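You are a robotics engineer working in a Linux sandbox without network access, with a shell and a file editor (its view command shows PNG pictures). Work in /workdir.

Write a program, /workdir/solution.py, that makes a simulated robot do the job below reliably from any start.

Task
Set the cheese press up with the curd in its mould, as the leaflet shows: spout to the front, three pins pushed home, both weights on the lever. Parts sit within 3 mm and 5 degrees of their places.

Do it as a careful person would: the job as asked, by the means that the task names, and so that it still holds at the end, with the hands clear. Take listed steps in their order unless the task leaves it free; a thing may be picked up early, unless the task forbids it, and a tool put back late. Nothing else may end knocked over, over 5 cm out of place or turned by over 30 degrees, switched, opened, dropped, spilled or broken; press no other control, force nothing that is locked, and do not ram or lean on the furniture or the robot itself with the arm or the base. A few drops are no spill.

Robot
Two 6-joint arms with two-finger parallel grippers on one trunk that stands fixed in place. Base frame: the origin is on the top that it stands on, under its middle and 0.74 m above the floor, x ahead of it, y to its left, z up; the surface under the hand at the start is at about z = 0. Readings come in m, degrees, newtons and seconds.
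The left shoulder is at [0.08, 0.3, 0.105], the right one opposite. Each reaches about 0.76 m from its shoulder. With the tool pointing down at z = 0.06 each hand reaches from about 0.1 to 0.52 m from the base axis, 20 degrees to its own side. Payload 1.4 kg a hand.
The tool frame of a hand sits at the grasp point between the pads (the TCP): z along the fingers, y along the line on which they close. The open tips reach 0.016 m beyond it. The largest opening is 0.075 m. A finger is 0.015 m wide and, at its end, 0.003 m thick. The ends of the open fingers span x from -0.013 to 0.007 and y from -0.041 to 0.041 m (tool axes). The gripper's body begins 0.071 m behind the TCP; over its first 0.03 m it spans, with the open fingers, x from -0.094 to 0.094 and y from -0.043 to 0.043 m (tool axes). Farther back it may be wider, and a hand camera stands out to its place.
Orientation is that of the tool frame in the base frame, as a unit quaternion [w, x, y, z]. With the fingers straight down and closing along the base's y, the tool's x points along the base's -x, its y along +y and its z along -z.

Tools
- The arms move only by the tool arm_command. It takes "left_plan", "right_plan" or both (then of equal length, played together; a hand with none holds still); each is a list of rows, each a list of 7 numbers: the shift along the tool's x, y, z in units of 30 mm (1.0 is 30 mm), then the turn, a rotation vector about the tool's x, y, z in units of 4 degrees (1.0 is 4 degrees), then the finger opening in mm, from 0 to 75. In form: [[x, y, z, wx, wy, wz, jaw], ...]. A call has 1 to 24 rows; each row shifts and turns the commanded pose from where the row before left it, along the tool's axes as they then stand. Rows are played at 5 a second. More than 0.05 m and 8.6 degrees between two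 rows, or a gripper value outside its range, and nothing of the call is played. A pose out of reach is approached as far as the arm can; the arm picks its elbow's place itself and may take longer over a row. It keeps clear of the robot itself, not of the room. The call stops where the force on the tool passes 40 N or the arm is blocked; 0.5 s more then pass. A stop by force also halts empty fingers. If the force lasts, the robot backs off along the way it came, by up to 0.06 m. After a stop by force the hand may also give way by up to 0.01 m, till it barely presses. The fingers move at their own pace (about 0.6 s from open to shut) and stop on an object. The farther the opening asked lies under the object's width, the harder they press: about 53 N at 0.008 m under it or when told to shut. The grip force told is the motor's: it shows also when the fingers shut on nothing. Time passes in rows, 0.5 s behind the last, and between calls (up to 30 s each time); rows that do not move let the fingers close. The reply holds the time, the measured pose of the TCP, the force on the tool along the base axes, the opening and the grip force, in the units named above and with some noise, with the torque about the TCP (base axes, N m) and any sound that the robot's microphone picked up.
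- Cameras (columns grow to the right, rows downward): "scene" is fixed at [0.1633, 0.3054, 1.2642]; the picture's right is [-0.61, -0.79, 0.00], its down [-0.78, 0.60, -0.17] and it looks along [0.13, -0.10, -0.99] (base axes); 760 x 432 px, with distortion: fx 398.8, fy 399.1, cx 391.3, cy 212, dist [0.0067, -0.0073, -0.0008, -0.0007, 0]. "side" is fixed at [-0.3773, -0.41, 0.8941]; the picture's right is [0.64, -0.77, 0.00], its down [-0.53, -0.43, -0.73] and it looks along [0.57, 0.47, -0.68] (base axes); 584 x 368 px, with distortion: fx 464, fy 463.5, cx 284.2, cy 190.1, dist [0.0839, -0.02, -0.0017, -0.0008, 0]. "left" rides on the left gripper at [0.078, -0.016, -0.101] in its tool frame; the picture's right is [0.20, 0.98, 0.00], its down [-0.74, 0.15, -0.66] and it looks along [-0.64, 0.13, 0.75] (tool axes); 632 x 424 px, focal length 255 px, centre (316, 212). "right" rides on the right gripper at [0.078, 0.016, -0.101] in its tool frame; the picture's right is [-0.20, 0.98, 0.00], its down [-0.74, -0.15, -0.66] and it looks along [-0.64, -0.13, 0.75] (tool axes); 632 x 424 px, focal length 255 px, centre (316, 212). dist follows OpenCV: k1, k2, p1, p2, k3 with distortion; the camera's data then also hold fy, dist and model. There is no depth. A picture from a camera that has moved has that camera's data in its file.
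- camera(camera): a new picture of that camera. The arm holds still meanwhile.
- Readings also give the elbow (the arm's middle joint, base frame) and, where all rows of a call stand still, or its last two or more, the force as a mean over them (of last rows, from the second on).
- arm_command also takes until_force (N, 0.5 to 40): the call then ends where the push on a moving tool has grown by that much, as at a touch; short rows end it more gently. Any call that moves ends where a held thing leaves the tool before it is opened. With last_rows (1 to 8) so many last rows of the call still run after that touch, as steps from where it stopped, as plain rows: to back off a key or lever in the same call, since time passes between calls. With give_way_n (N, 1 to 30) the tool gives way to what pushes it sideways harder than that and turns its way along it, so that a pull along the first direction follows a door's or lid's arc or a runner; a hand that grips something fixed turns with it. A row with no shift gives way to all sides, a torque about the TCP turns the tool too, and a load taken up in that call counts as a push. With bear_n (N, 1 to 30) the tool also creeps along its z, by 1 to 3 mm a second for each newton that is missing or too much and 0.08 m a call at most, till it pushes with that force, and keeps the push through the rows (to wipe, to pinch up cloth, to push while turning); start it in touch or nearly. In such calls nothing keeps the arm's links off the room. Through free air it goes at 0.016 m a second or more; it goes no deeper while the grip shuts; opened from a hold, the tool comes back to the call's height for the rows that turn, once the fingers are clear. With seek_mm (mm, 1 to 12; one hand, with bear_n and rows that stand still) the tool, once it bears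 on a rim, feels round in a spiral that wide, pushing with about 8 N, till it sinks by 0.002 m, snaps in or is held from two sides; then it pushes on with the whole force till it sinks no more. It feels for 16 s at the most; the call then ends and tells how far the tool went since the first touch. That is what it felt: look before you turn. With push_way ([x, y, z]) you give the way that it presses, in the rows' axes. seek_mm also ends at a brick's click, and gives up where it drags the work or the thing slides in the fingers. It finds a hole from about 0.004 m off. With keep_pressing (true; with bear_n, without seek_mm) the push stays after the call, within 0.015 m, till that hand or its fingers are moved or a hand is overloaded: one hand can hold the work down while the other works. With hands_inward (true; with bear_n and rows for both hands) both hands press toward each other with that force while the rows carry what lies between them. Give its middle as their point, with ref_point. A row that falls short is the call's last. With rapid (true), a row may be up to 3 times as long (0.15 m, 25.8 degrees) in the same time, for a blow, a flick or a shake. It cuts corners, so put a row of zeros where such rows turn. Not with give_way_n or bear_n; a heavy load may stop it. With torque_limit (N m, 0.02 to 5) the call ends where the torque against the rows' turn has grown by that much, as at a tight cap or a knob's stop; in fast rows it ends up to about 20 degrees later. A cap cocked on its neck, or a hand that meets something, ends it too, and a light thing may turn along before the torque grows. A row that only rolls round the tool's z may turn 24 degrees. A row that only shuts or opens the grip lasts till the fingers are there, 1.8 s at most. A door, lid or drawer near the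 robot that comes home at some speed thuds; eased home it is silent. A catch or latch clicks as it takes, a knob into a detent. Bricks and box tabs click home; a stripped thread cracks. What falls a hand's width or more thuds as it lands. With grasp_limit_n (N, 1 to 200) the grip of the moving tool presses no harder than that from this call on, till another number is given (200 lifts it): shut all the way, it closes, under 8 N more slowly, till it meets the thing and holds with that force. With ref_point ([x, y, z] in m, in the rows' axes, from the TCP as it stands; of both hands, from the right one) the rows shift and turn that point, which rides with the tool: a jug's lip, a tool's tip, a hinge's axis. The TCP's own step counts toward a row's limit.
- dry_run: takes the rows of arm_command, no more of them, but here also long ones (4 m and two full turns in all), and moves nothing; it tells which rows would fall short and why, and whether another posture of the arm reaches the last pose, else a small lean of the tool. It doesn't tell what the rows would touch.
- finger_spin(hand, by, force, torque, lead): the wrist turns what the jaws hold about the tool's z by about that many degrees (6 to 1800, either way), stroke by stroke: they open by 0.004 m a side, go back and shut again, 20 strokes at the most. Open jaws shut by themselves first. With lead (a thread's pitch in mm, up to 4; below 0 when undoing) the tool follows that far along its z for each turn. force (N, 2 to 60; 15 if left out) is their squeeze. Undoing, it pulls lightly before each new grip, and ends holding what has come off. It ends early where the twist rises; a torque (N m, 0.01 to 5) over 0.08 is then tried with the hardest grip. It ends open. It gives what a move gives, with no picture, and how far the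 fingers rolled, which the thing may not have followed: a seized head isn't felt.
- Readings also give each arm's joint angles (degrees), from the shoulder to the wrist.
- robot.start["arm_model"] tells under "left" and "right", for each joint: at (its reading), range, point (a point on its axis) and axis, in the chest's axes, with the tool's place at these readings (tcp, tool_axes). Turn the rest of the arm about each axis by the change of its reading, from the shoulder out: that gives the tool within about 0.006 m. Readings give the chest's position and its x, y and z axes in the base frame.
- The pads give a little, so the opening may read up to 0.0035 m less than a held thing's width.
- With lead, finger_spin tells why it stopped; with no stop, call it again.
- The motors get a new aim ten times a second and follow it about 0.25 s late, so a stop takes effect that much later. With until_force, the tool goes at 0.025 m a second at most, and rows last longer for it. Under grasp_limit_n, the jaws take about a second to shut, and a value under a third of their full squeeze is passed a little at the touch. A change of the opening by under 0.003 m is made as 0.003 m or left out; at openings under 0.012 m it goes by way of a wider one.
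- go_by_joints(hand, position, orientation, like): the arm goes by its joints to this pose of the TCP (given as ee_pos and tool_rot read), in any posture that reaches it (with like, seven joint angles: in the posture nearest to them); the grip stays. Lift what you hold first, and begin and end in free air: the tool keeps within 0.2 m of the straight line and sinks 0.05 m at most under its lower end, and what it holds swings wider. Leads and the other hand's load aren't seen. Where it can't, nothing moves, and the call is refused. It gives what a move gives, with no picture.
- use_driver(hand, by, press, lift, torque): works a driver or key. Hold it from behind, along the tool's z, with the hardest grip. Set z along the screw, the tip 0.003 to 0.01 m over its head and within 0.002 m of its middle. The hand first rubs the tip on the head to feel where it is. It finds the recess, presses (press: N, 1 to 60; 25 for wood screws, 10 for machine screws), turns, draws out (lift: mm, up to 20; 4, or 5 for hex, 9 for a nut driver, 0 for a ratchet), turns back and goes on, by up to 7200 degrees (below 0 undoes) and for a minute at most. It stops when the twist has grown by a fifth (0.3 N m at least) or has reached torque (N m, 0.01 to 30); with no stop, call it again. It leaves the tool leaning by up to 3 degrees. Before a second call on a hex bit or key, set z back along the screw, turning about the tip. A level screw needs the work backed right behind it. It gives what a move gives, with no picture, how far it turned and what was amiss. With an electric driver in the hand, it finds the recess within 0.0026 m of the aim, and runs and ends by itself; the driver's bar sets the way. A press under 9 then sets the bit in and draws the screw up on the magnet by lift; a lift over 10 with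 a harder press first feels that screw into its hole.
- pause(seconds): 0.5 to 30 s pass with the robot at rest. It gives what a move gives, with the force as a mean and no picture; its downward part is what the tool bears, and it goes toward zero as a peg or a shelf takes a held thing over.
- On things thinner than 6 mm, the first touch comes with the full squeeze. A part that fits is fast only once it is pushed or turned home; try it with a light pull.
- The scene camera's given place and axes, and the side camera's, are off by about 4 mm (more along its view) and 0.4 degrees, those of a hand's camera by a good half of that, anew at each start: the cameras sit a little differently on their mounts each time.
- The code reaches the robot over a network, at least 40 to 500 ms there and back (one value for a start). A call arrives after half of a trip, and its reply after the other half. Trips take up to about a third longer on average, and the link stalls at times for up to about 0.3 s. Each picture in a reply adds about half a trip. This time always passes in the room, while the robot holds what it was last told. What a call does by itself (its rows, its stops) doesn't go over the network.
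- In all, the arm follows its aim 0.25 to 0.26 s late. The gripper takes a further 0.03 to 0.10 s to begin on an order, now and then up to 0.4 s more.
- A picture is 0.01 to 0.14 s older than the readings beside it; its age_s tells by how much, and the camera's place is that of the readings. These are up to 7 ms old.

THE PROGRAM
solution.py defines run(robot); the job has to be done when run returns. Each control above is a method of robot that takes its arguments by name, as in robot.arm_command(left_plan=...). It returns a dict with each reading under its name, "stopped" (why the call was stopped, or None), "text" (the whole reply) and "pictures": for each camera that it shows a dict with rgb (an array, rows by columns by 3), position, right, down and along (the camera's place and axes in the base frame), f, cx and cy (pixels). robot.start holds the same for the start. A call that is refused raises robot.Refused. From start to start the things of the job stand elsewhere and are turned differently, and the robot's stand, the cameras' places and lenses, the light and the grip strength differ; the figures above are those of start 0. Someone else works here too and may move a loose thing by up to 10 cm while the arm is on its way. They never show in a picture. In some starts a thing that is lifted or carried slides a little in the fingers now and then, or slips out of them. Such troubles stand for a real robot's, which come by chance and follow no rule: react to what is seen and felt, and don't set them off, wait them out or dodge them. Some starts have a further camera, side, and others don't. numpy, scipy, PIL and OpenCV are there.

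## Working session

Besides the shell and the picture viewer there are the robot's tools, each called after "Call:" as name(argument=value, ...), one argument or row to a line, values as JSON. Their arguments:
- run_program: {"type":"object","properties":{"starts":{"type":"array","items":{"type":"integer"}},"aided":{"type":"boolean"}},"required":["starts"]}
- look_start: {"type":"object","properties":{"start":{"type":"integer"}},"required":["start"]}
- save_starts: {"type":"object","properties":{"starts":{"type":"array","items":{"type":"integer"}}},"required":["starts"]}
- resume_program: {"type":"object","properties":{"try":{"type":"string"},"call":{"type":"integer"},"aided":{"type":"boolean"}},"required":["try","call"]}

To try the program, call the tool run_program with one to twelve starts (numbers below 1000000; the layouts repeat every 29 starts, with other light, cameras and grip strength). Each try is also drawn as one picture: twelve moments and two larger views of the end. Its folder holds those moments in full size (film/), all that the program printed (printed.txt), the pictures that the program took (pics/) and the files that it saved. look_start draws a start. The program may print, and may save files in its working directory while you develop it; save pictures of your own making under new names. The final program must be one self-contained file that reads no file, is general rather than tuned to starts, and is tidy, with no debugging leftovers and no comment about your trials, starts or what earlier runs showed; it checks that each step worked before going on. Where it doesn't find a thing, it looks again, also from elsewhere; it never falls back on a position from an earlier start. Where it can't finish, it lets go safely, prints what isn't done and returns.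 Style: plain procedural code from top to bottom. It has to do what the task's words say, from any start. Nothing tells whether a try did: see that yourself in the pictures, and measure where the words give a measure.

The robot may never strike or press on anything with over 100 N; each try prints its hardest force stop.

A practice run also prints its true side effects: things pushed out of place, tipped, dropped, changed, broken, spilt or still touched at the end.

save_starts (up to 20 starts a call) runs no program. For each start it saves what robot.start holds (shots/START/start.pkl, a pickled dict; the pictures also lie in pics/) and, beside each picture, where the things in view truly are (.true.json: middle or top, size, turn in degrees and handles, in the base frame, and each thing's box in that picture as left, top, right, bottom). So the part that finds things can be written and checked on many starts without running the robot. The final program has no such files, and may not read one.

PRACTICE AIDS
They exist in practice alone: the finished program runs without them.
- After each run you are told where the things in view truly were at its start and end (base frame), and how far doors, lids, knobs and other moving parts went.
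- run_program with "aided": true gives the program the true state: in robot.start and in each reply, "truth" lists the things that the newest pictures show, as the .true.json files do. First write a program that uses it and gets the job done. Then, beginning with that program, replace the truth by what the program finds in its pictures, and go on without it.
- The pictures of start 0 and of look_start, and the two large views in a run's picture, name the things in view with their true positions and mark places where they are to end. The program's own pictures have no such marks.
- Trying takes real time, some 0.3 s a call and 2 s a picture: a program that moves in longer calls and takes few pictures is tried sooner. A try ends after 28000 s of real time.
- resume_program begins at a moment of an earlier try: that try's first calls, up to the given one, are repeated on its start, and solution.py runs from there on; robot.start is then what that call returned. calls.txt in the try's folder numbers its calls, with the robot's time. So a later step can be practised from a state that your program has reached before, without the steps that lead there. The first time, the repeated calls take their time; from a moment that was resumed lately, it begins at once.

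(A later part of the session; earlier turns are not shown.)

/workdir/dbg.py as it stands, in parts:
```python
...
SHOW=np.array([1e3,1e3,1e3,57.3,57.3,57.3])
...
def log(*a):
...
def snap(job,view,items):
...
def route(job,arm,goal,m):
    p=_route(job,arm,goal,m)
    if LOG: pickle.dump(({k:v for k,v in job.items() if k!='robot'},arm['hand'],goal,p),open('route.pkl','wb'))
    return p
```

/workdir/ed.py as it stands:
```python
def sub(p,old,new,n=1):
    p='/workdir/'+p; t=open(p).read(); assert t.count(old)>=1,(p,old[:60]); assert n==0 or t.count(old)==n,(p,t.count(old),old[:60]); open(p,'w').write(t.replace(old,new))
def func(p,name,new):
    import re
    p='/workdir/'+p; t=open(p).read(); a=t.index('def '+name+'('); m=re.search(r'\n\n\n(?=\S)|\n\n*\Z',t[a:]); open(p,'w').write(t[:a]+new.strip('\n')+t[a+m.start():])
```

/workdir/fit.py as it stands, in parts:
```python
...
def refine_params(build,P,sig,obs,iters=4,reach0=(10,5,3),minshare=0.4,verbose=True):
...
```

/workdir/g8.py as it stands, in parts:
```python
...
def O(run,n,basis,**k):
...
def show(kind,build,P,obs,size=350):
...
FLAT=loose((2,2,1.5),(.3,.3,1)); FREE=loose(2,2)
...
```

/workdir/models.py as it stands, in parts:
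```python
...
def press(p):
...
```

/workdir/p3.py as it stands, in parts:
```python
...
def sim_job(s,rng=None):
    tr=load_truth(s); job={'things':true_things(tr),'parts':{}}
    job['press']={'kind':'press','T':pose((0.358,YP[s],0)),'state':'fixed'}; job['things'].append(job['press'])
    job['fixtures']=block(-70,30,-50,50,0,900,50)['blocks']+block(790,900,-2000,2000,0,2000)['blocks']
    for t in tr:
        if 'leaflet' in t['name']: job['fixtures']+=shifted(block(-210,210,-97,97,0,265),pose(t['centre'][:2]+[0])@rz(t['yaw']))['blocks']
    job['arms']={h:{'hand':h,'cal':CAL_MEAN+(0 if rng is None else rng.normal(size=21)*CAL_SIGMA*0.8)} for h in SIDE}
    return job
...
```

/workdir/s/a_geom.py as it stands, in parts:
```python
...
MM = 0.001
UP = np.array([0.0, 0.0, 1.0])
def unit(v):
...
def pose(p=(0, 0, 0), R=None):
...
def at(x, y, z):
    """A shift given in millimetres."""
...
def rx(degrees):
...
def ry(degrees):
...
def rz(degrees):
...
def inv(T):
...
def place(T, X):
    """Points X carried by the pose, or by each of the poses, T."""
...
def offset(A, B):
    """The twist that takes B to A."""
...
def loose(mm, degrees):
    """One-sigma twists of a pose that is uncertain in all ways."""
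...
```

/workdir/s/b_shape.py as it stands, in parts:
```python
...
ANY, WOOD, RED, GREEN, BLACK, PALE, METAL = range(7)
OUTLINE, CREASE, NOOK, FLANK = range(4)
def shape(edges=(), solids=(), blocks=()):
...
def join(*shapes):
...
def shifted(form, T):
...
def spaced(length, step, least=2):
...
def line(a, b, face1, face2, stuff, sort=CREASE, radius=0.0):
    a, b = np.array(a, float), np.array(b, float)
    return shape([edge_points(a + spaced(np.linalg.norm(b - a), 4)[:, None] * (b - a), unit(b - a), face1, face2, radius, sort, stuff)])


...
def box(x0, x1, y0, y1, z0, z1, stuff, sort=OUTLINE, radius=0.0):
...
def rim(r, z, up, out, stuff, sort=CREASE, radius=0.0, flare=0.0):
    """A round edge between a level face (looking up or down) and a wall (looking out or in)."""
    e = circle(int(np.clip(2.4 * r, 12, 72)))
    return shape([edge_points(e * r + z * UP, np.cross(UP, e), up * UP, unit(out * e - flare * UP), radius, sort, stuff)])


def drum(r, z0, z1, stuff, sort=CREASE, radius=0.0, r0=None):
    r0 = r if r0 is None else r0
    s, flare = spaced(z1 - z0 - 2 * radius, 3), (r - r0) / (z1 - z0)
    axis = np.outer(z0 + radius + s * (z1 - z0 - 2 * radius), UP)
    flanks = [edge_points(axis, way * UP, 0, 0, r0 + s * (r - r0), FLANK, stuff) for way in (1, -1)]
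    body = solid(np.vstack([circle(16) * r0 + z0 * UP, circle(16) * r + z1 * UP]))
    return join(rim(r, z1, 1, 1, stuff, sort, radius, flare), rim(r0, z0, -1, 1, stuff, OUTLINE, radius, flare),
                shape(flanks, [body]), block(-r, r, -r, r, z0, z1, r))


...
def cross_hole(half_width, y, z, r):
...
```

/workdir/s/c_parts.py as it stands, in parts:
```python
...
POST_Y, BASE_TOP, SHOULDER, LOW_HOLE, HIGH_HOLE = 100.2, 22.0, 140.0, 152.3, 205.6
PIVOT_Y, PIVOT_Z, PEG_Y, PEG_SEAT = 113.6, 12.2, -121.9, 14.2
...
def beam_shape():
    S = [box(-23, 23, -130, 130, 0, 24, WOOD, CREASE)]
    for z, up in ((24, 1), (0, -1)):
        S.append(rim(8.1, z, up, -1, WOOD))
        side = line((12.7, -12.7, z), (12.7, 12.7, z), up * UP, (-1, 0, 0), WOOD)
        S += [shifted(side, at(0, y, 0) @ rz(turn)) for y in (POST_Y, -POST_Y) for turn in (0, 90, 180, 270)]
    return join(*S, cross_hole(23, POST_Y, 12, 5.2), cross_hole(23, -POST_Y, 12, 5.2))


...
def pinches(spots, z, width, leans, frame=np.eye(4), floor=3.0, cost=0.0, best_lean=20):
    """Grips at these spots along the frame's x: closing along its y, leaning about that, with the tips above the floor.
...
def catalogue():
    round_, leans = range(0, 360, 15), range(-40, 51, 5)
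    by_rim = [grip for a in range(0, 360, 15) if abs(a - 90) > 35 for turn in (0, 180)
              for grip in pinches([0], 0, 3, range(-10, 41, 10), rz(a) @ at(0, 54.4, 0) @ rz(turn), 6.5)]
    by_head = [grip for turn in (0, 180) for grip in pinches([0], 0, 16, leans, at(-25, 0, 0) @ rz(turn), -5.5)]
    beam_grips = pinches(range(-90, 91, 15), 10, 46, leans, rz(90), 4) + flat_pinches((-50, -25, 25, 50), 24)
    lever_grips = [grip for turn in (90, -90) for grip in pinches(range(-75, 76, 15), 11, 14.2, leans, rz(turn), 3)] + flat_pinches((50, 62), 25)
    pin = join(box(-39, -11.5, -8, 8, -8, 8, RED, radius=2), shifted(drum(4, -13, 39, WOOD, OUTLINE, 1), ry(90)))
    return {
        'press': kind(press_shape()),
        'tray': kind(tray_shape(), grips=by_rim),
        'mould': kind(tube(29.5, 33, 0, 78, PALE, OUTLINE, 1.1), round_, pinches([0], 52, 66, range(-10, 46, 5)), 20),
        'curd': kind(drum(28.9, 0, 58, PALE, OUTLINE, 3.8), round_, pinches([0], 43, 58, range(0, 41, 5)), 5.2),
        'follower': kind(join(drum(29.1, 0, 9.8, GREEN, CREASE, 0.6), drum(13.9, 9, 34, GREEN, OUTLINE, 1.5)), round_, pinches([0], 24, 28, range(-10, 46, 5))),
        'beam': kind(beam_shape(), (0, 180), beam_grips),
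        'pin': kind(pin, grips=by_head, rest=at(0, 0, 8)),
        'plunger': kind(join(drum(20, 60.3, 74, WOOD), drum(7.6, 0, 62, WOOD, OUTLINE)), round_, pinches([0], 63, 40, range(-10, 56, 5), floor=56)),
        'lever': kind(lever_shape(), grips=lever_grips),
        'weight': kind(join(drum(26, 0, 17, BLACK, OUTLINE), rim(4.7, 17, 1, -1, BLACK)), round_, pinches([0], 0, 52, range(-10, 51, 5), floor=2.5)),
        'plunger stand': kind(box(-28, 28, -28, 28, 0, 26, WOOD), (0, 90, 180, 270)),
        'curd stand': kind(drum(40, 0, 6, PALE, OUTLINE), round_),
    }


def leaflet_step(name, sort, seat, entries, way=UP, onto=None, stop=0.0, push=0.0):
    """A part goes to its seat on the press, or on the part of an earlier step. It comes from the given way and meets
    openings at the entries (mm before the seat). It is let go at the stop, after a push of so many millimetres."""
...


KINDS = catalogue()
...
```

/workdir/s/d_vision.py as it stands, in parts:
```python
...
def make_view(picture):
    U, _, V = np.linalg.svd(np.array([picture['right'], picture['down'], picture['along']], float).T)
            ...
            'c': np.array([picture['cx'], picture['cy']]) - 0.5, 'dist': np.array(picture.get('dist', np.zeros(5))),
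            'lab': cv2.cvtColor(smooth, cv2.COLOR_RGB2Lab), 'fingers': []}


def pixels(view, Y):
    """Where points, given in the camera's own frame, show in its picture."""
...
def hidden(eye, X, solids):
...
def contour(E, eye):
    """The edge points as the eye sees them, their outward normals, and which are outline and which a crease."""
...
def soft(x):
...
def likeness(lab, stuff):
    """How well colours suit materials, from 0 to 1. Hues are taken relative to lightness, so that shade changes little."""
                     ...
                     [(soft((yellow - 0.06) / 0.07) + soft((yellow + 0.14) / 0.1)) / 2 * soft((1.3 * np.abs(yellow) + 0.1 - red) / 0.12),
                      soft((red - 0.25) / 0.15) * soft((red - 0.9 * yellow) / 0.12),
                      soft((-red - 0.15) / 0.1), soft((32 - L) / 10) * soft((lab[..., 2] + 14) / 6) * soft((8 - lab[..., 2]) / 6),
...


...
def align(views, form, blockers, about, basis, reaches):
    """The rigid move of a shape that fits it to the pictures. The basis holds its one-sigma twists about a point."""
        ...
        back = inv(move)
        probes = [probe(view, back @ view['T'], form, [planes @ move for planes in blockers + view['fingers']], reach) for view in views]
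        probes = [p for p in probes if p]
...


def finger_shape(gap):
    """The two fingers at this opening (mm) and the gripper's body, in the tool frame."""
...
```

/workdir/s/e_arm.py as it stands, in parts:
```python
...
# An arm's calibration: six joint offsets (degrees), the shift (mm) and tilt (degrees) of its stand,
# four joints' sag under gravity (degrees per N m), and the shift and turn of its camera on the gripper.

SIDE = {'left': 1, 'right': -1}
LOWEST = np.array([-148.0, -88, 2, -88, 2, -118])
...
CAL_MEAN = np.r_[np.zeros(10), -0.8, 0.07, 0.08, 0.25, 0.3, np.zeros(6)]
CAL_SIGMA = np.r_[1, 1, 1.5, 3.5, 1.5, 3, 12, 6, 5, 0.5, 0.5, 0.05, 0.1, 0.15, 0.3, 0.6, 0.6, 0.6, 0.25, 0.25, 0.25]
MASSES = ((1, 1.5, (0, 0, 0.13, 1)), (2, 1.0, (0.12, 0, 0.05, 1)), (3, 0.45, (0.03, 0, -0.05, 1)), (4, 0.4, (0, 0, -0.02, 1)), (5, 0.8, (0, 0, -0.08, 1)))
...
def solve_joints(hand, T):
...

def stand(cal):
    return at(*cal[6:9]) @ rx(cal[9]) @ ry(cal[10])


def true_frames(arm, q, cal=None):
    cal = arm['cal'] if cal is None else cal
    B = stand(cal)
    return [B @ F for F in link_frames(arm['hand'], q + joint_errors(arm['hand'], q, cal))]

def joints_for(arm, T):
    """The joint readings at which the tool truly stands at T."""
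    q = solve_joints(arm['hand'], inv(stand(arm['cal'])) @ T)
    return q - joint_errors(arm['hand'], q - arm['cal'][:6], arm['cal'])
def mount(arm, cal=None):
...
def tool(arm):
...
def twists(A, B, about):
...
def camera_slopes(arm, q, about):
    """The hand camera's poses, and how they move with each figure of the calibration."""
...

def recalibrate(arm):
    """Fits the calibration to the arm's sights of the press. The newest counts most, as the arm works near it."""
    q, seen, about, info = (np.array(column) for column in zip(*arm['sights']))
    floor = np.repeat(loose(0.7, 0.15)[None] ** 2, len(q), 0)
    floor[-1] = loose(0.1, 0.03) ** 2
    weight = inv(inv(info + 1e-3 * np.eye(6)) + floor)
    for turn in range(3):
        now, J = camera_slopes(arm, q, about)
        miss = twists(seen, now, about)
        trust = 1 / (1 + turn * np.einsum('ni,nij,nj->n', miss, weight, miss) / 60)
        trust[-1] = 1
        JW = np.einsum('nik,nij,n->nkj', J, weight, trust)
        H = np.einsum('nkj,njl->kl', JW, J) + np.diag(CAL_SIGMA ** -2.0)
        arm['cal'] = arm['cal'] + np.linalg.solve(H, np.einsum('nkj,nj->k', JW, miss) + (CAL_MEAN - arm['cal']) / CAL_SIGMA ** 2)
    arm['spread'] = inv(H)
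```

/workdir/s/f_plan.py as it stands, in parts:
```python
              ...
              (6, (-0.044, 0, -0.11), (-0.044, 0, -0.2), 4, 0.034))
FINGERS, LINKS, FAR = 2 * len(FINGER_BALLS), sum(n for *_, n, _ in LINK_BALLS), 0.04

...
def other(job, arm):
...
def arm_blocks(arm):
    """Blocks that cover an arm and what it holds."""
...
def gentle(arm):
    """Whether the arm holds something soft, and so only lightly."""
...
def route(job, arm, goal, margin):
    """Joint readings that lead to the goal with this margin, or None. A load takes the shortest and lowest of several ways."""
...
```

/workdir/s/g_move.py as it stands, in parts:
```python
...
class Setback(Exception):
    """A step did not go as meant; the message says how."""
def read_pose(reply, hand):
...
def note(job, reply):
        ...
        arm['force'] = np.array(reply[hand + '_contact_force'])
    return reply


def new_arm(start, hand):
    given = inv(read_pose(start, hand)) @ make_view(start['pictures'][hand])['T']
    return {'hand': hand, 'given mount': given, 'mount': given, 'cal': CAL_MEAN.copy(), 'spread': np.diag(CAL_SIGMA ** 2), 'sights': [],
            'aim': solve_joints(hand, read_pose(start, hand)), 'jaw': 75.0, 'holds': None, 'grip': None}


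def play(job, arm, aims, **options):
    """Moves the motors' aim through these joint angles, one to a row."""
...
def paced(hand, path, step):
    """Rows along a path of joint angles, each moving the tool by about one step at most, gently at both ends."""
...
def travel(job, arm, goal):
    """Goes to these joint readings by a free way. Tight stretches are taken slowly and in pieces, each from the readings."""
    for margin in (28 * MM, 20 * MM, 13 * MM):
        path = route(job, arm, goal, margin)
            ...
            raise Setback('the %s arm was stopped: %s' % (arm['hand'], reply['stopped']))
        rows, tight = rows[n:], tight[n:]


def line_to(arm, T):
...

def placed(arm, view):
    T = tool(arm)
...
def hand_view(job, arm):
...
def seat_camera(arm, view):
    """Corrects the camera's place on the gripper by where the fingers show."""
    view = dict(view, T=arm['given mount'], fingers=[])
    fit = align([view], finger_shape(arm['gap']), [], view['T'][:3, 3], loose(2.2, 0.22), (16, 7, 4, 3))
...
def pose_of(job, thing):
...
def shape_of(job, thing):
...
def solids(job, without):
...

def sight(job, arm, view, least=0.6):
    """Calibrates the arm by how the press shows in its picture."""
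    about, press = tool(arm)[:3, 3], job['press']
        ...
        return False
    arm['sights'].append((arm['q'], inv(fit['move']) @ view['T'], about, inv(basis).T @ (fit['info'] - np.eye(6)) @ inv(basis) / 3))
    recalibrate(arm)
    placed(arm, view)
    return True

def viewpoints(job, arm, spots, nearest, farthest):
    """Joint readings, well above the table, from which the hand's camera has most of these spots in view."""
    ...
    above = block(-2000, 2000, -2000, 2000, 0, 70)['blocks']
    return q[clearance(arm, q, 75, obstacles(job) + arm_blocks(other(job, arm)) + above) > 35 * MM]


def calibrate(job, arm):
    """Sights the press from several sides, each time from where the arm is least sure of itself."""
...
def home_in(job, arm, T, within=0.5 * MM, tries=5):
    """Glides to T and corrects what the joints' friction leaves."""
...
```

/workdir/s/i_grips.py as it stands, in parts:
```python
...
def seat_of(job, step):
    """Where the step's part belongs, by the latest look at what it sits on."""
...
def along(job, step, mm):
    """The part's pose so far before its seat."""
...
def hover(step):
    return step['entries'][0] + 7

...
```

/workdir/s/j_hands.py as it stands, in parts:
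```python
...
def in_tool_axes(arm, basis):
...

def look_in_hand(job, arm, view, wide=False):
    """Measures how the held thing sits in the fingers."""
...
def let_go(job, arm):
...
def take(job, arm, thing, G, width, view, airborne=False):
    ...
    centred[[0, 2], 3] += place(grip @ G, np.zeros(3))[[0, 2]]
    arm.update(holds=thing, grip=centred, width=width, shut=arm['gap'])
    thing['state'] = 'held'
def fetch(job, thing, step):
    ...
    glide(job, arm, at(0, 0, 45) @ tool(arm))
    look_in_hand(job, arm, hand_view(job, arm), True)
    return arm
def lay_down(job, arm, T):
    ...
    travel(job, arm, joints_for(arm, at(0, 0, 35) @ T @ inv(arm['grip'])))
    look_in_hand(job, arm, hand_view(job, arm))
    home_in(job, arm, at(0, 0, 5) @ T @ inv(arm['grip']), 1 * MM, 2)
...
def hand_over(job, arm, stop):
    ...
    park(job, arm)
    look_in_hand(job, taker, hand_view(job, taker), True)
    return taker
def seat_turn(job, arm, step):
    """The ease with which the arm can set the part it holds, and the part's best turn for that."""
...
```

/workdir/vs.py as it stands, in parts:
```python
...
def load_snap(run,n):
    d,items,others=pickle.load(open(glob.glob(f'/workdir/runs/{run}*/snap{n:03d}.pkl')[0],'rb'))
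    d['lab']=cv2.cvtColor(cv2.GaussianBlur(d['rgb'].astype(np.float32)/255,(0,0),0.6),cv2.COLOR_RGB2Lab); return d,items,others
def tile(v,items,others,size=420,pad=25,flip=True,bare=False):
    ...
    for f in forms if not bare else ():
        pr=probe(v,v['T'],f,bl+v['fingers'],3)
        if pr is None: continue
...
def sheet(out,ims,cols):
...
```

View /workdir/v/a.png

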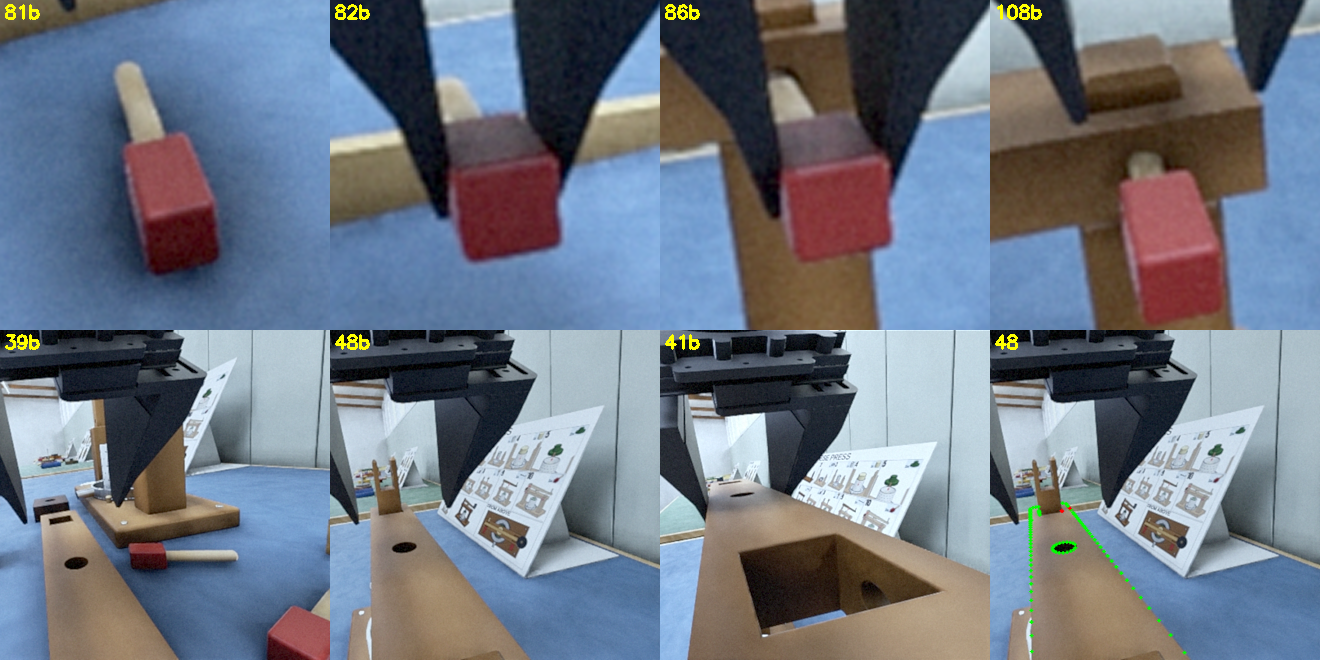

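```bash
cd /workdir && export OMP_NUM_THREADS=1 && python3 - <<'E'
from ed import *
sub('s/b_shape.py',"spaced(np.linalg.norm(b - a), 4)","spaced(np.linalg.norm(b - a), 2)")
sub('s/b_shape.py',"spaced(z1 - z0 - 2 * radius, 3)","spaced(z1 - z0 - 2 * radius, 2)")
sub('s/b_shape.py',"np.clip(2.4 * r, 12, 72)","np.clip(3 * r, 16, 72)")
E
cat > g9.py <<'E'
exec(open('g8.py').read().split("if __name__")[0])
ims=[]
b=lambda p,a: join(box(p['b'],p['f'],-p['w'],p['w'],-p['h'],p['h'],RED,CREASE,p['c']),shifted(drum(p['r'],-13,p['t'],WOOD,OUTLINE,p['ct']),ry(90)))
obs=[O('016',n,loose((2,2,.7),(.3,.3,2))) for n in(49,81,126)]+[O('016',n,FREE) for n in(82,86,90,108)]
P=dict(b=-39,f=-11.5,w=8,h=8,c=1,r=4,t=39,ct=2.5); P=refine_params(b,P,dict(b=.3,f=1,w=.5,h=.5,c=1,r=.5,t=.3,ct=1),obs,5,verbose=False); ims+=show('pin',b,P,obs,300)[1:5:2]
def b(p,a):
    S=[box(-p['w'],p['w'],-130,130,0,p['h'],WOOD,CREASE)]
    for z,up in((p['h'],1),(0,-1)):
        S.append(rim(p['r'],z,up,-1,WOOD))
        for s in(1,-1):
            for u in(1,-1):
                S+=[line((u*p['hx'],s*p['y']-12,z),(u*p['hx'],s*p['y']+12,z),up*UP,(-u,0,0),WOOD),line((-12,s*p['y']+u*p['hy'],z),(12,s*p['y']+u*p['hy'],z),up*UP,(0,-u,0),WOOD)]
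    return join(*S,cross_hole(p['w'],POST_Y,p['z'],p['rc']),cross_hole(p['w'],-POST_Y,p['z'],p['rc']))
obs=[O('016',39,FLAT),O('014',29,FLAT)]+[O('016',n,FREE) for n in(40,41,48)]
for n in(52,86,108):
    v,it,ot=load_snap('016',n); obs.append(dict(views=[v],T=[T for k,T in ot if k=='beam'][0],basis=loose(1.5,.5),blockers=[p for kk,T in ot+it if kk!='beam' for p in shifted(KINDS[kk]['shape'],T)['solids']],ot=[o for o in ot+it if o[0]!='beam']))
P=dict(w=23,h=24,r=8.1,hx=13.3,hy=12.7,y=100.2,z=12,rc=5); P=refine_params(b,P,dict(w=.1,h=.1,r=.5,hx=1,hy=1,y=.3,z=.5,rc=1),obs,5,verbose=False); ims+=show('beam',b,P,obs,300)[3:7:3]
b=lambda p,a: join(drum(p['R'],p['z'],74,WOOD,CREASE,p['c']),drum(p['r'],0,62,WOOD,OUTLINE,p['ct']))
obs=[O('016',109,FLAT)]+[O('016',n,FREE) for n in(110,111,113)]
P=dict(R=20,z=60.3,c=.5,r=7.6,ct=1); P=refine_params(b,P,dict(R=.1,z=1,c=1,r=.5,ct=1),obs,5,verbose=False); ims+=show('plunger',b,P,obs,300)[:2]
obs=[O('016',117,FLAT),O('016',118,FREE)]
for o in obs: ims.append(tile(o['views'][0],[('lever',o['T'])],o['ot'],300))
sheet('v/a.png',ims,4)
E
python3 g9.py
```

```text
Traceback (most recent call last):
  File "/workdir/g9.py", line 1, in <module>
    exec(open('g8.py').read().split("if __name__")[0])
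    ~~~~^^^^^^^^^^^^^^^^^^^^^^^^^^^^^^^^^^^^^^^^^^^^^^
  File "<string>", line 1
    exec(open('vs.py').read().split("
                                    ^
SyntaxError: unterminated string literal (detected at line 1)
```

View /workdir/v/a.png

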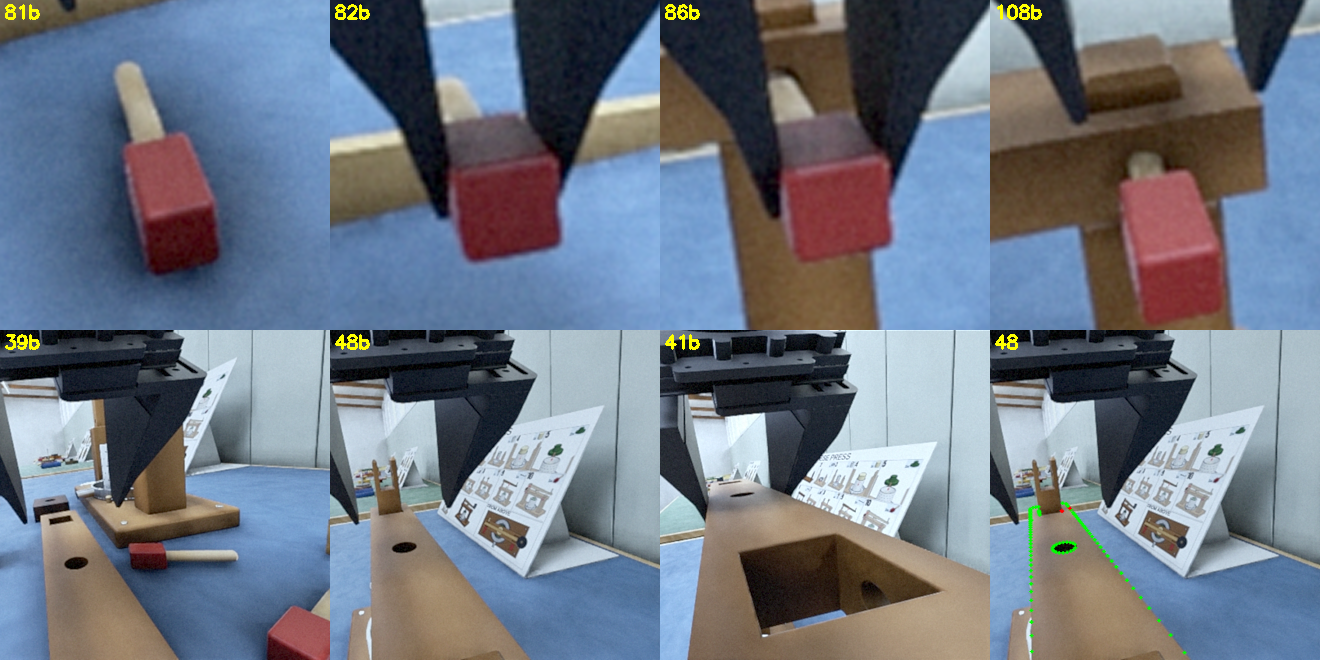

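```bash
cd /workdir && export OMP_NUM_THREADS=1 && head -8 g8.py > gh.py && sed -i '1s/.*/exec(open("gh.py").read())/' g9.py && python3 g9.py
```

```text
Traceback (most recent call last):
  File "/workdir/g9.py", line 4, in <module>
    obs=[O('016',n,loose((2,2,.7),(.3,.3,2))) for n in(49,81,126)]+[O('016',n,FREE) for n in(82,86,90,108)]
                                                                              ^^^^
NameError: name 'FREE' is not defined. Did you mean: 'GREEN'?
```

```bash
cd /workdir && export OMP_NUM_THREADS=1 && sed '/^if __name__/,$d' g8.py > gh.py && python3 g9.py
```

```text
{'b': '-39.02+-0.27', 'f': '-11.58+-0.43', 'w': '7.78+-0.09', 'h': '7.47+-0.17', 'c': '0.51+-0.53', 'r': '4.23+-0.07', 't': '39.01+-0.29', 'ct': '2.43+-0.72'}
[0.91, 0.98, 0.97, 0.61, 0.7, 0.67, 0.42]
{'w': '22.93+-0.07', 'h': '23.96+-0.08', 'r': '8.24+-0.08', 'hx': '13.57+-0.08', 'hy': '12.65+-0.10', 'y': '100.29+-0.23', 'z': '11.73+-0.26', 'rc': '3.77+-0.21'}
[0.91, 0.92, 0.89, 0.94, 0.97, 0.81, 0.91, 0.99]
{'R': '19.98+-0.08', 'z': '58.51+-0.25', 'c': '1.72+-0.37', 'r': '7.90+-0.05', 'ct': '3.00+-0.53'}
[0.83, 0.96, 0.91, 0.93]
```

View /workdir/v/a.png

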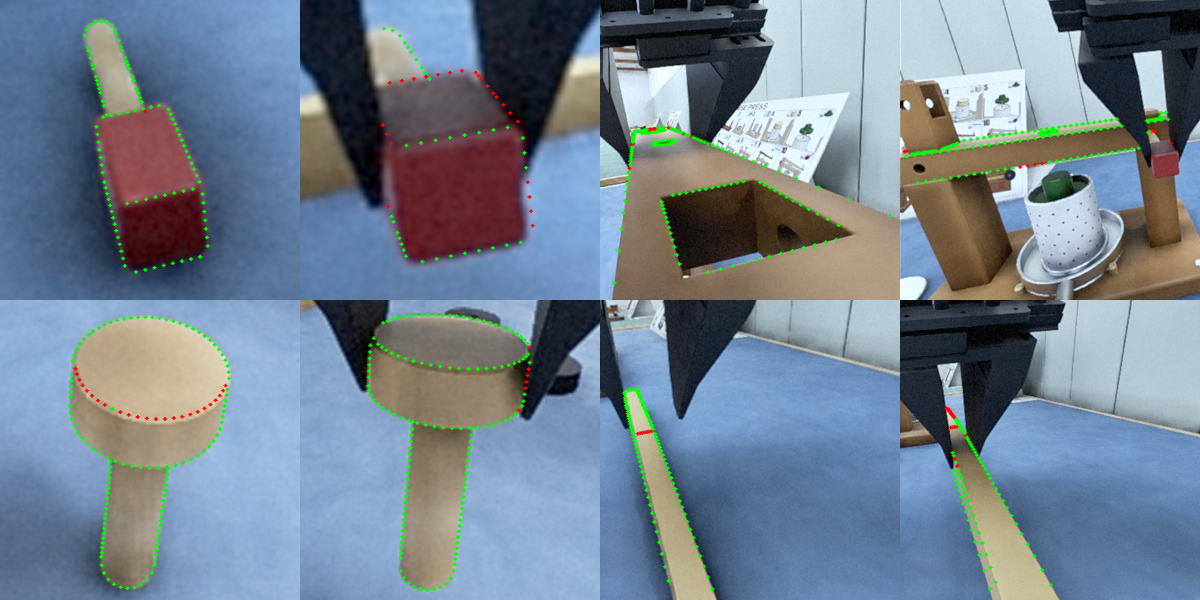

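```bash
cd /workdir && export OMP_NUM_THREADS=1 && python3 - <<'E'
from ed import *
# ---- models
sub('s/c_parts.py',"""        S.append(rim(8.1, z, up, -1, WOOD))
        side = line((12.7, -12.7, z), (12.7, 12.7, z), up * UP, (-1, 0, 0), WOOD)
        S += [shifted(side, at(0, y, 0) @ rz(turn)) for y in (POST_Y, -POST_Y) for turn in (0, 90, 180, 270)]
    return join(*S, cross_hole(23, POST_Y, 12, 5.2), cross_hole(23, -POST_Y, 12, 5.2))""",
"""        S.append(rim(8.25, z, up, -1, WOOD))
        sides = join(line((13.6, -12.7, z), (13.6, 12.7, z), up * UP, (-1, 0, 0), WOOD), line((-13.6, 12.7, z), (13.6, 12.7, z), up * UP, (0, -1, 0), WOOD))
        S += [shifted(sides, at(0, y, 0) @ rz(turn)) for y in (POST_Y, -POST_Y) for turn in (0, 180)]
    return join(*S, cross_hole(23, POST_Y, 12, 4.1), cross_hole(23, -POST_Y, 12, 4.1))""")
sub('s/c_parts.py',"join(box(-39, -11.5, -8, 8, -8, 8, RED, radius=2), shifted(drum(4, -13, 39, WOOD, OUTLINE, 1), ry(90)))","join(box(-39, -11.5, -7.9, 7.9, -7.8, 7.8, RED, CREASE, 1), shifted(drum(4.15, -13, 39, WOOD, OUTLINE, 2.5), ry(90)))")
sub('s/c_parts.py',"join(drum(20, 60.3, 74, WOOD), drum(7.6, 0, 62, WOOD, OUTLINE)), round_, pinches([0], 63, 40, range(-10, 56, 5), floor=56)","join(drum(20, 58.4, 74, WOOD, OUTLINE, 1.6), drum(7.9, 0, 62, WOOD, OUTLINE, 3)), round_, pinches([0], 63, 40, range(-10, 56, 5), floor=56)")
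sub('s/c_parts.py',"pinches([0], 0, 16, leans, at(-25, 0, 0) @ rz(turn), -5.5)]","pinches([0], 0, 16, range(-30, 36, 5), at(-27, 0, 0) @ rz(turn), -5.5, best_lean=0)]")
t=open('s/c_parts.py').read(); a=t.index('def leaflet_step')
open('s/c_parts.py','w').write(t[:a]+'''def leaflet_step(name, sort, seat, entries, way=UP, onto=None, stop=0.0, lead=3.0):
    """A part goes to its seat on the press, or on the part of an earlier step. It comes from the given way, meets
    openings at the entries and is let go at the stop (both in mm before the seat). The arm is soft, so it presses
    the harder the farther its aim runs ahead of the part: the lead (mm) is the most that this may be."""
    return {'name': name, 'kind': sort, 'seat': seat, 'entries': entries, 'way': np.array(way, float), 'onto': onto, 'stop': stop, 'lead': lead}


KINDS = catalogue()
FRONT, RIGHT = (-1, 0, 0), (0, -1, 0)
LEAFLET = [
    leaflet_step('tray', 'tray', at(0, 0, BASE_TOP), (9,)),
    leaflet_step('mould', 'mould', at(0, 0, 4), (4.6,), onto='tray'),
    leaflet_step('curd', 'curd', at(0, 0, 0), (78,), onto='mould', stop=64),
    leaflet_step('follower', 'follower', at(0, 0, 58), (20,), onto='mould', stop=2),
    leaflet_step('beam', 'beam', at(0, 0, SHOULDER), (85, 33)),
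    leaflet_step('left pin', 'pin', at(-11.5, POST_Y, LOW_HOLE), (50.5,), FRONT, lead=9),
    leaflet_step('right pin', 'pin', at(-11.5, -POST_Y, LOW_HOLE), (50.5,), FRONT, lead=9),
    leaflet_step('plunger', 'plunger', at(0, 0, -22), (46,), onto='beam', stop=1.5),
    leaflet_step('lever', 'lever', at(0, POST_Y - PIVOT_Y, HIGH_HOLE - PIVOT_Z), (34,), RIGHT, lead=5),
    leaflet_step('lever pin', 'pin', at(-1, POST_Y, HIGH_HOLE), (50.5,), FRONT, lead=9),
    leaflet_step('first weight', 'weight', at(0, PEG_Y, PEG_SEAT), (41,), onto='lever', stop=1.5),
    leaflet_step('second weight', 'weight', at(0, PEG_Y, PEG_SEAT + 17), (24,), onto='lever', stop=1.5),
]


''')
# ---- vision
sub('s/d_vision.py',"soft((red - 0.25) / 0.15) * soft((red - 0.9 * yellow) / 0.12)","soft((red - 0.16) / 0.12) * soft((red - 0.9 * yellow - 0.03) / 0.12)")
sub('s/d_vision.py',"'fingers': []}","'size': smooth.shape[1::-1], 'arms': []}")
sub('s/d_vision.py',"view['fingers']","view['arms']")
func('s/d_vision.py','probe','''
def visible_edges(view, camera, form, blockers, nearest=0.02):
    """The shape's edge points that a camera can see: their places, pixels, normals in the picture, and how fast they move along those."""
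    E, eye, back = form['edges'], camera[:3, 3], inv(camera)
    X, out, outline, crease = contour(E, eye)
    Y = place(back, X)
    uv = pixels(view, Y)
    seen = np.flatnonzero((outline | crease) & (Y[:, 2] > nearest) & (uv > 4).all(1) & (uv < np.subtract(view['size'], 5)).all(1))
    lift = outline * (0.4 * MM + 0.42 * E[:, 12] * (E[:, 13] != FLANK))
    seen = seen[~hidden(eye, X[seen] + out[seen] * lift[seen, None], form['solids'])]
    seen = seen[np.unique(uv[seen] // 2 @ (1, 1000), return_index=True)[1]]
    seen = seen[~hidden(eye, X[seen], blockers)]
    slopes = np.stack([pixels(view, Y[seen] + 1e-5 * back[:3, k]) - uv[seen] for k in range(3)], -1) / 1e-5
    normal = unit(np.einsum('nij,nj->ni', slopes, E[seen, 3:6]))[:, ::-1] * (-1, 1)
    normal *= np.where(np.einsum('ni,nij,nj->n', normal, slopes, out[seen]) < 0, -1, 1)[:, None]
    stride = np.maximum(0.1 / Y[seen, 2:], 1)
    return {'X': X[seen], 'uv': uv[seen], 'normal': normal * stride, 'slope': np.einsum('ni,nij->nj', normal / stride, slopes),
            'stuff': E[seen, 14:15], 'outline': outline[seen, None]}


def probe(view, camera, form, blockers, reach):
    """Colour profiles across each visible edge point of the shape, reach steps to either side.
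    A step is a pixel, or more where the edge is very near the camera."""
    e = visible_edges(view, camera, form, blockers, 0.015 + 0.001 * reach)
    if len(e['X']) < 3:
        return None
    d, normal = np.arange(-2 * reach - 5, 2 * reach + 6) * 0.5, e['normal'][:, None]
    grids = [(e['uv'][:, None] + d[:, None] * normal + s * normal[..., ::-1] * (1, -1)).astype(np.float32) for s in (-1, 0, 1)]
    profile = sum(cv2.remap(view['lab'], g, None, cv2.INTER_CUBIC, borderMode=cv2.BORDER_REPLICATE) for g in grids) / 3
    step = np.linalg.norm((profile[:, 7:-3] - profile[:, 3:-7]) * (0.7, 1, 1), axis=2)
    like = np.maximum(likeness(profile[:, 1:-9], e['stuff']), likeness(profile[:, 9:-1], e['stuff']) * ~e['outline'])
    return dict(e, step=step, like=like, d=d[5:-5])
''')
# ---- arm: local shift
sub('s/e_arm.py',"""def stand(cal):
    return at(*cal[6:9]) @ rx(cal[9]) @ ry(cal[10])""","""def stand(arm, cal):
    return arm['shift'] @ at(*cal[6:9]) @ rx(cal[9]) @ ry(cal[10])""")
sub('s/e_arm.py',"B = stand(cal)","B = stand(arm, cal)")
sub('s/e_arm.py',"inv(stand(arm['cal']))","inv(stand(arm, arm['cal']))")
sub('s/e_arm.py',"1.5, 3, 12, 6, 5,","1.5, 3, 15, 12, 5,")
sub('s/e_arm.py',"and the shift and turn of its camera on the gripper.\n","and the shift and turn of its camera on the gripper.\n# What is left over at the latest sight of the press is the arm's shift, which holds until it travels on.\n")
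func('s/e_arm.py','recalibrate','''
def recalibrate(arm):
    """Fits the calibration to the arm's sights of the press."""
    q, seen, about, info = (np.array(column) for column in zip(*arm['sights']))
    alike = (np.abs(q[:, None] - q).max(2) < 6).sum(1)
    weight = inv(inv(info + 1e-3 * np.eye(6)) + loose(0.7, 0.15) ** 2)
    arm['shift'] = np.eye(4)
    for turn in range(3):
        now, J = camera_slopes(arm, q, about)
        miss = twists(seen, now, about)
        trust = 1 / (1 + turn * np.einsum('ni,nij,nj->n', miss, weight, miss) / 60) / alike
        JW = np.einsum('nik,nij,n->nkj', J, weight, trust)
        H = np.einsum('nkj,njl->kl', JW, J) + np.diag(CAL_SIGMA ** -2.0)
        arm['cal'] = arm['cal'] + np.linalg.solve(H, np.einsum('nkj,nj->k', JW, miss) + (CAL_MEAN - arm['cal']) / CAL_SIGMA ** 2)
    arm['spread'] = inv(H)
''')
sub('s/g_move.py',"'sights': [],\n","'sights': [],\n            'shift': np.eye(4), ")
sub('s/g_move.py',"'shift': np.eye(4),             'aim'","'shift': np.eye(4), 'aim'")
sub('s/g_move.py','''    """Goes to these joint readings by a free way. Tight stretches are taken slowly and in pieces, each from the readings."""
''','''    """Goes to these joint readings by a free way. Tight stretches are taken slowly and in pieces, each from the readings."""
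''')
sub('s/g_move.py',"        rows, tight = rows[n:], tight[n:]\n","        rows, tight = rows[n:], tight[n:]\n    arm['shift'] = np.eye(4)\n")
func('s/g_move.py','placed','''
def arm_solids(arm, whole=True):
    """What an arm hides from a camera: its fingers and gripper and, for any camera but its own, all the rest."""
    F = true_frames(arm, arm['q'])
    parts = [(6, finger_shape(arm['gap']))] + whole * [(k, box(*size, ANY)) for k, size in LINK_BOXES]
    return [planes @ inv(F[k]) for k, form in parts for planes in form['solids']]


def placed(job, arm, view):
    view.update(T=tool(arm) @ mount(arm), arms=arm_solids(arm, False) + arm_solids(other(job, arm)))
    return view
''')
sub('s/f_plan.py',"FINGERS, LINKS, FAR =","LINK_BOXES = ((0, (-65, 65, -60, 60, -105, 55)), (1, (-45, 45, -50, 50, 0, 305)), (2, (0, 280, -38, 38, 10, 100)), (3, (-30, 105, -38, 38, -110, 30)),\n              (6, (0, 104, -34, 34, -130, -94)))\nFINGERS, LINKS, FAR =")
sub('s/g_move.py',"placed(arm, view)","placed(job, arm, view)",0)
sub('s/g_move.py',"fingers=[])","arms=[])")
sub('s/g_move.py',"def sight(job, arm, view, least=0.6):\n    \"\"\"Calibrates the arm by how the press shows in its picture.\"\"\"","def sight(job, arm, view, least=0.6, lasting=True):\n    \"\"\"Calibrates the arm by how the press shows in its picture; while the arm pushes, only for the moment.\"\"\"")
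sub('s/g_move.py',"""    arm['sights'].append((arm['q'], inv(fit['move']) @ view['T'], about, inv(basis).T @ (fit['info'] - np.eye(6)) @ inv(basis) / 3))
    recalibrate(arm)
""","""    seen = inv(fit['move']) @ view['T']
    if lasting:
        arm['sights'].append((arm['q'], seen, about, inv(basis).T @ (fit['info'] - np.eye(6)) @ inv(basis) / 3))
        recalibrate(arm)
    arm['shift'] = seen @ inv(tool(arm) @ mount(arm)) @ arm['shift']
""")
sub('s/g_move.py',"def viewpoints(job, arm, spots, nearest, farthest):","def viewpoints(job, arm, spots, nearest, farthest, avoid=()):")
sub('s/g_move.py',"arm_blocks(other(job, arm)) + above)","arm_blocks(other(job, arm)) + above + list(avoid))")
sub('s/g_move.py',"def calibrate(job, arm):",'''def doubt_in(view, form, blockers, about):
    """How unsure a shape's pose near a point would be after a look from this view, from 0 to 6."""
    e = visible_edges(view, view['T'], form, blockers + view['arms'])
    J = np.c_[e['slope'], np.cross(e['X'] - about, e['slope'])] @ loose(1.5, 1.2)
    return np.trace(inv(J.T @ J / 3 + np.eye(6)))


def view_from(job, arm, thing, spot, avoid=()):
    """Takes the hand to where its camera shows best how a thing stands at this spot. Tells whether it got there."""
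    q, rated = viewpoints(job, arm, spot[None], 0.12, 0.36, avoid)[:120], []
    subjects = [thing] + [job['press']] * int(np.linalg.norm(spot - job['press']['T'][:3, 3]) < 0.27 and thing['state'] != 'loose')
    forms = [(shape_of(job, subject), solids(job, subject)) for subject in subjects]
    for joints in q:
        view = placed(job, dict(arm, q=joints), dict(arm['lens']))
        rated.append(sum(doubt_in(view, form, blockers, spot) for form, blockers in forms) + np.abs(joints - arm['q']).max() / 600)
    for best in np.argsort(rated)[:3]:
        if route(job, arm, q[best], 20 * MM) is not None:
            log('view from', arm['hand'], len(q), rated[best])
            travel(job, arm, q[best])
            return True
    return False


def calibrate(job, arm):''')
func('s/g_move.py','new_arm','''
def new_arm(start, hand):
    view, T = make_view(start['pictures'][hand]), read_pose(start, hand)
    given = inv(T) @ view['T']
    return {'hand': hand, 'lens': view, 'given mount': given, 'mount': given, 'cal': CAL_MEAN.copy(), 'spread': np.diag(CAL_SIGMA ** 2),
            'shift': np.eye(4), 'sights': [], 'aim': solve_joints(hand, T), 'jaw': 75.0, 'holds': None, 'grip': None}
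''')
func('s/g_move.py','measure','''
def measure(job, thing, views, basis, reaches, about=None, T=None):
    """Fits a thing's pose to the views, from where it was last seen or from T; gives the fit and that pose."""
    now = pose_of(job, thing)
    T = now if T is None else T
    fit = align(views, shifted(shape_of(job, thing), T @ inv(now)), solids(job, thing), T[:3, 3] if about is None else about, basis, reaches)
    return fit, fit['move'] @ T
''')
func('s/j_hands.py','look_in_hand','''
def look_in_hand(job, arm, views, wide=False):
    """Measures how the held thing sits in the fingers. It is taken to sit as before unless the pictures show that it slid."""
    thing, T = arm['holds'], tool(arm)
    if arm['gap'] < arm['shut'] - 4 or arm['gap'] < 0.4:
        raise Setback('the %s has slipped out of the fingers' % thing['kind'])
    fit, P = measure(job, thing, views, in_tool_axes(arm, loose((1.5, 0.7, 1.5), (1, 1.5, 1))), (7, 4, 3), T[:3, 3], T @ arm['anchor'])
    if wide or fit['share'] < 0.75:
        slid, Q = measure(job, thing, views, in_tool_axes(arm, loose((5, 1, 5), (2.5, 7, 2.5))), (30, 12, 5, 3), T[:3, 3])
        if slid['count'] > 1.12 * fit['count'] + 2 or len(views) > 1:
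            fit, P, arm['anchor'] = slid, Q, inv(T) @ Q
    log('in hand', fit['share'], fit['count'], arm['gap'], offset(inv(T) @ P @ inv(arm['grip']), np.eye(4)) * SHOW)
    for view in views: snap(job, view, [(thing, P)])
    if fit['share'] < 0.4:
        raise Setback('the %s is not in the fingers as it was taken' % thing['kind'])
    arm['grip'] = inv(T) @ P
''')
sub('s/j_hands.py',"grip=centred,","grip=centred, anchor=centred,")
sub('s/j_hands.py',"look_in_hand(job, arm, hand_view(job, arm), True)","look_in_hand(job, arm, [hand_view(job, arm)], True)")
sub('s/j_hands.py',"look_in_hand(job, arm, hand_view(job, arm))","look_in_hand(job, arm, [hand_view(job, arm)])",2)
sub('s/j_hands.py',"look_in_hand(job, taker, hand_view(job, taker), True)","look_in_hand(job, taker, [hand_view(job, taker)], True)")
sub('x0.py',"placed(arm,","placed(job,arm,",0)
sub('vs.py',"v['fingers']","v['arms']"); sub('vs.py',"; return d,items,others","; d.setdefault('arms',d.get('fingers')); d['size']=d['rgb'].shape[1::-1]; return d,items,others")
sub('fit.py',"v['fingers']","v['arms']"); sub('dev.py',"view['fingers']","view['arms']"); sub('p3.py',"'hand':h,","'hand':h,'shift':np.eye(4),")
sub('dbg.py',"if k!='robot'},","if k not in('robot','arms')}|{'arms':{h:{k:v for k,v in a.items() if k!='lens'} for h,a in job['arms'].items()}},")
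E
cat > s/k_seat.py <<'E'
# ---------------------------------------------------------------- setting a part in its seat

def look_at_seat(job, arm, step, pushing=False):
    """One picture measures the arm against the press, the part in the hand, and the part that it goes onto.
    Where the other hand watches, its picture counts too."""
    views = []
    for who in [arm] + [other(job, arm)] * job['watched']:
        view = hand_view(job, who)
        if sight(job, who, view, lasting=who is arm and not pushing) or who is arm:
            views.append(view)
    look_in_hand(job, arm, views)
    if step['onto']:
        base = job['parts'][step['onto']]
        fit, T = measure(job, base, views, *play_of(base))
        log('onto', fit['share'], fit['count'], offset(T, base['T']) * SHOW)
        snap(job, views[0], [(base, T)])
        if fit['share'] > 0.5:
            base['T'] = T


def play_of(part):
    """How a seated part can still move, as arguments of measure."""
    if part['kind'] == 'lever':
        return loose(0.5, (1.5, 0.7, 0.7)), (7, 4, 3), place(part['T'], MM * np.array([0, PIVOT_Y, PIVOT_Z]))
    return loose((1, 1, 0.3), (0.1, 0.1, 0.5)), (7, 4, 3)


def seat_errors(job, arm, step):
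    """How far (mm) the held part is before its seat, and how far its farthest point is off the way there."""
    P, seat = pose_of(job, arm['holds']), along(job, step, 0) @ arm['turn']
    way = unit(along(job, step, 1)[:3, 3] - seat[:3, 3])
    points = KINDS[step['kind']]['balls'][:, :3] * (UP if len(KINDS[step['kind']]['turns']) > 2 else 1)
    errors = (place(P, points) - place(seat, points)) / MM
    return (P[:3, 3] - seat[:3, 3]) @ way / MM, np.linalg.norm(errors - np.outer(errors @ way, way), axis=1).max()


def tool_goal(job, arm, step, mm):
    return along(job, step, mm) @ arm['turn'] @ inv(arm['grip'])


def aim_at(job, arm, step, mm, step_length=0.004, aside=(0, 0, 0)):
    """Moves the aim to where a free part would stand so far before its seat."""
    goal = joints_for(arm, at(*aside) @ tool_goal(job, arm, step, mm)) + arm['slack']
    if np.isnan(goal).any():
        raise Setback('the seat of the %s is out of reach' % step['name'])
    return play(job, arm, paced(arm['hand'], np.array([arm['aim'], goal]), step_length))


def line_up(job, arm, step, mm, within, tries=4):
    """Corrects and looks until the part is seen to stand in line with its seat. Play in the joints shows only in pictures."""
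    for _ in range(tries):
        home_in(job, arm, tool_goal(job, arm, step, mm), 0.4 * MM, 3)
        look_at_seat(job, arm, step)
        depth, aside = seat_errors(job, arm, step)
        log('line up', depth, aside, offset(tool(arm), tool_goal(job, arm, step, depth)) * SHOW)
        if aside < within:
            break
    arm['slack'] = arm['aim'] - joints_for(arm, tool_goal(job, arm, step, depth))


def feed(job, arm, step, end, lead, aside=(0, 0, 0)):
    """Moves the part on its way until it is so many millimetres before the seat, or the aim has the given lead on it."""
    depth = mark = seat_errors(job, arm, step)[0]
    for _ in range(24):
        mark = max(mark - 10, end) if mark > end else mark - max(depth - end, 1)
        mark = max(mark, depth - max(lead, 10 * (mark >= end)) - 1)
        stopped = aim_at(job, arm, step, mark, aside=aside)['stopped']
        depth, off = seat_errors(job, arm, step)
        log('feed', mark, depth, off, offset(tool(arm), tool_goal(job, arm, step, depth)) * SHOW, arm['force'], stopped)
        if depth < end + 0.8 or stopped or depth - mark > lead or (off > 5 and gentle(arm)):
            break
    return depth


def enter(job, arm, step, entry):
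    """Gets the part through an opening on its way."""
    inside = max(entry - 7, step['stop'] - 1)
    for attempt in range(5):
        line_up(job, arm, step, entry + 2.5, (1.3 if step['kind'] == 'tray' else 0.7) * 0.85 ** attempt)
        feed(job, arm, step, inside, step['lead'])
        look_at_seat(job, arm, step, True)
        depth = seat_errors(job, arm, step)[0]
        log('entered', depth)
        if depth < (entry + inside) / 2:
            return
        aim_at(job, arm, step, entry + 4)
    raise Setback('the %s does not go in' % step['name'])


def push_home(job, arm, step):
    """Presses a pin in ever harder until it is seen to be home."""
    for lead in (10, 16, 22, 28, 34):
        feed(job, arm, step, -3, lead)
        look_at_seat(job, arm, step, True)
        depth = seat_errors(job, arm, step)[0]
        log('pushed', lead, depth, job['sound'])
        if depth < 1.2 and lead > 10:
            return


def set_part(job, arm, step):
    thing = arm['holds']
    arm['turn'], job['watched'] = seat_turn(job, arm, step)[1], False
    travel(job, arm, joints_for(arm, tool_goal(job, arm, step, hover(step))))
    look_at_seat(job, arm, step)
    if step['kind'] == 'lever':
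        ahead = arm_blocks(dict(arm, q=joints_for(arm, tool_goal(job, arm, step, 0))))
        job['watched'] = view_from(job, other(job, arm), thing, place(pose_of(job, thing), MM * np.array([0, PIVOT_Y, PIVOT_Z])), ahead)
        look_at_seat(job, arm, step)
    for entry in step['entries']:
        if entry != step['entries'][0]:
            feed(job, arm, step, entry + 4, step['lead'])
        enter(job, arm, step, entry)
    if step['kind'] == 'pin':
        push_home(job, arm, step)
    else:
        feed(job, arm, step, step['stop'] - (step['stop'] == 0 and step['kind'] != 'lever'), step['lead'])
    if step['kind'] == 'lever':
        line_up(job, arm, step, 0, 9, 1)
        aim_at(job, arm, step, 0, aside=(0, 0, -3.5))
    else:
        aim_at(job, arm, step, seat_errors(job, arm, step)[0])
    look_at_seat(job, arm, step, True)
    log('release', *seat_errors(job, arm, step))
    let_go(job, arm)
    thing.update(T=seat_of(job, step) @ arm['turn'], state='set')
    job['parts'][step['name']] = thing
    view = hand_view(job, arm)
    sight(job, arm, view)
    views = [view]
    if job['watched']:
        views.append(hand_view(job, other(job, arm)))
    fit, T = measure(job, thing, views, loose(2, 2), (12, 5, 3))
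    log('seated', step['name'], fit['share'], fit['count'], offset(T, thing['T']) * SHOW)
    for view in views: snap(job, view, [(thing, T)])
    if fit['share'] > 0.5 and thing['kind'] == 'lever':
        thing['T'] = T


E
python3 - <<'E'
import sys; sys.path.insert(0,'/workdir')
from ed import *
sub('s/g_move.py',"    return reply\n\n\ndef new_arm","    job['sound'] = reply.get('sound')\n    if 'click' in reply.get('text', '') or 'thud' in reply.get('text', ''): log('SOUND', reply['text'][-150:])\n    return reply\n\n\ndef new_arm")
sub('s/i_grips.py',"return step['entries'][0] + 7","return step['entries'][0] + (14 if step['kind'] == 'lever' else 7)")
E
./mk.sh x0.py x1.py
```

```text
(no output)
```

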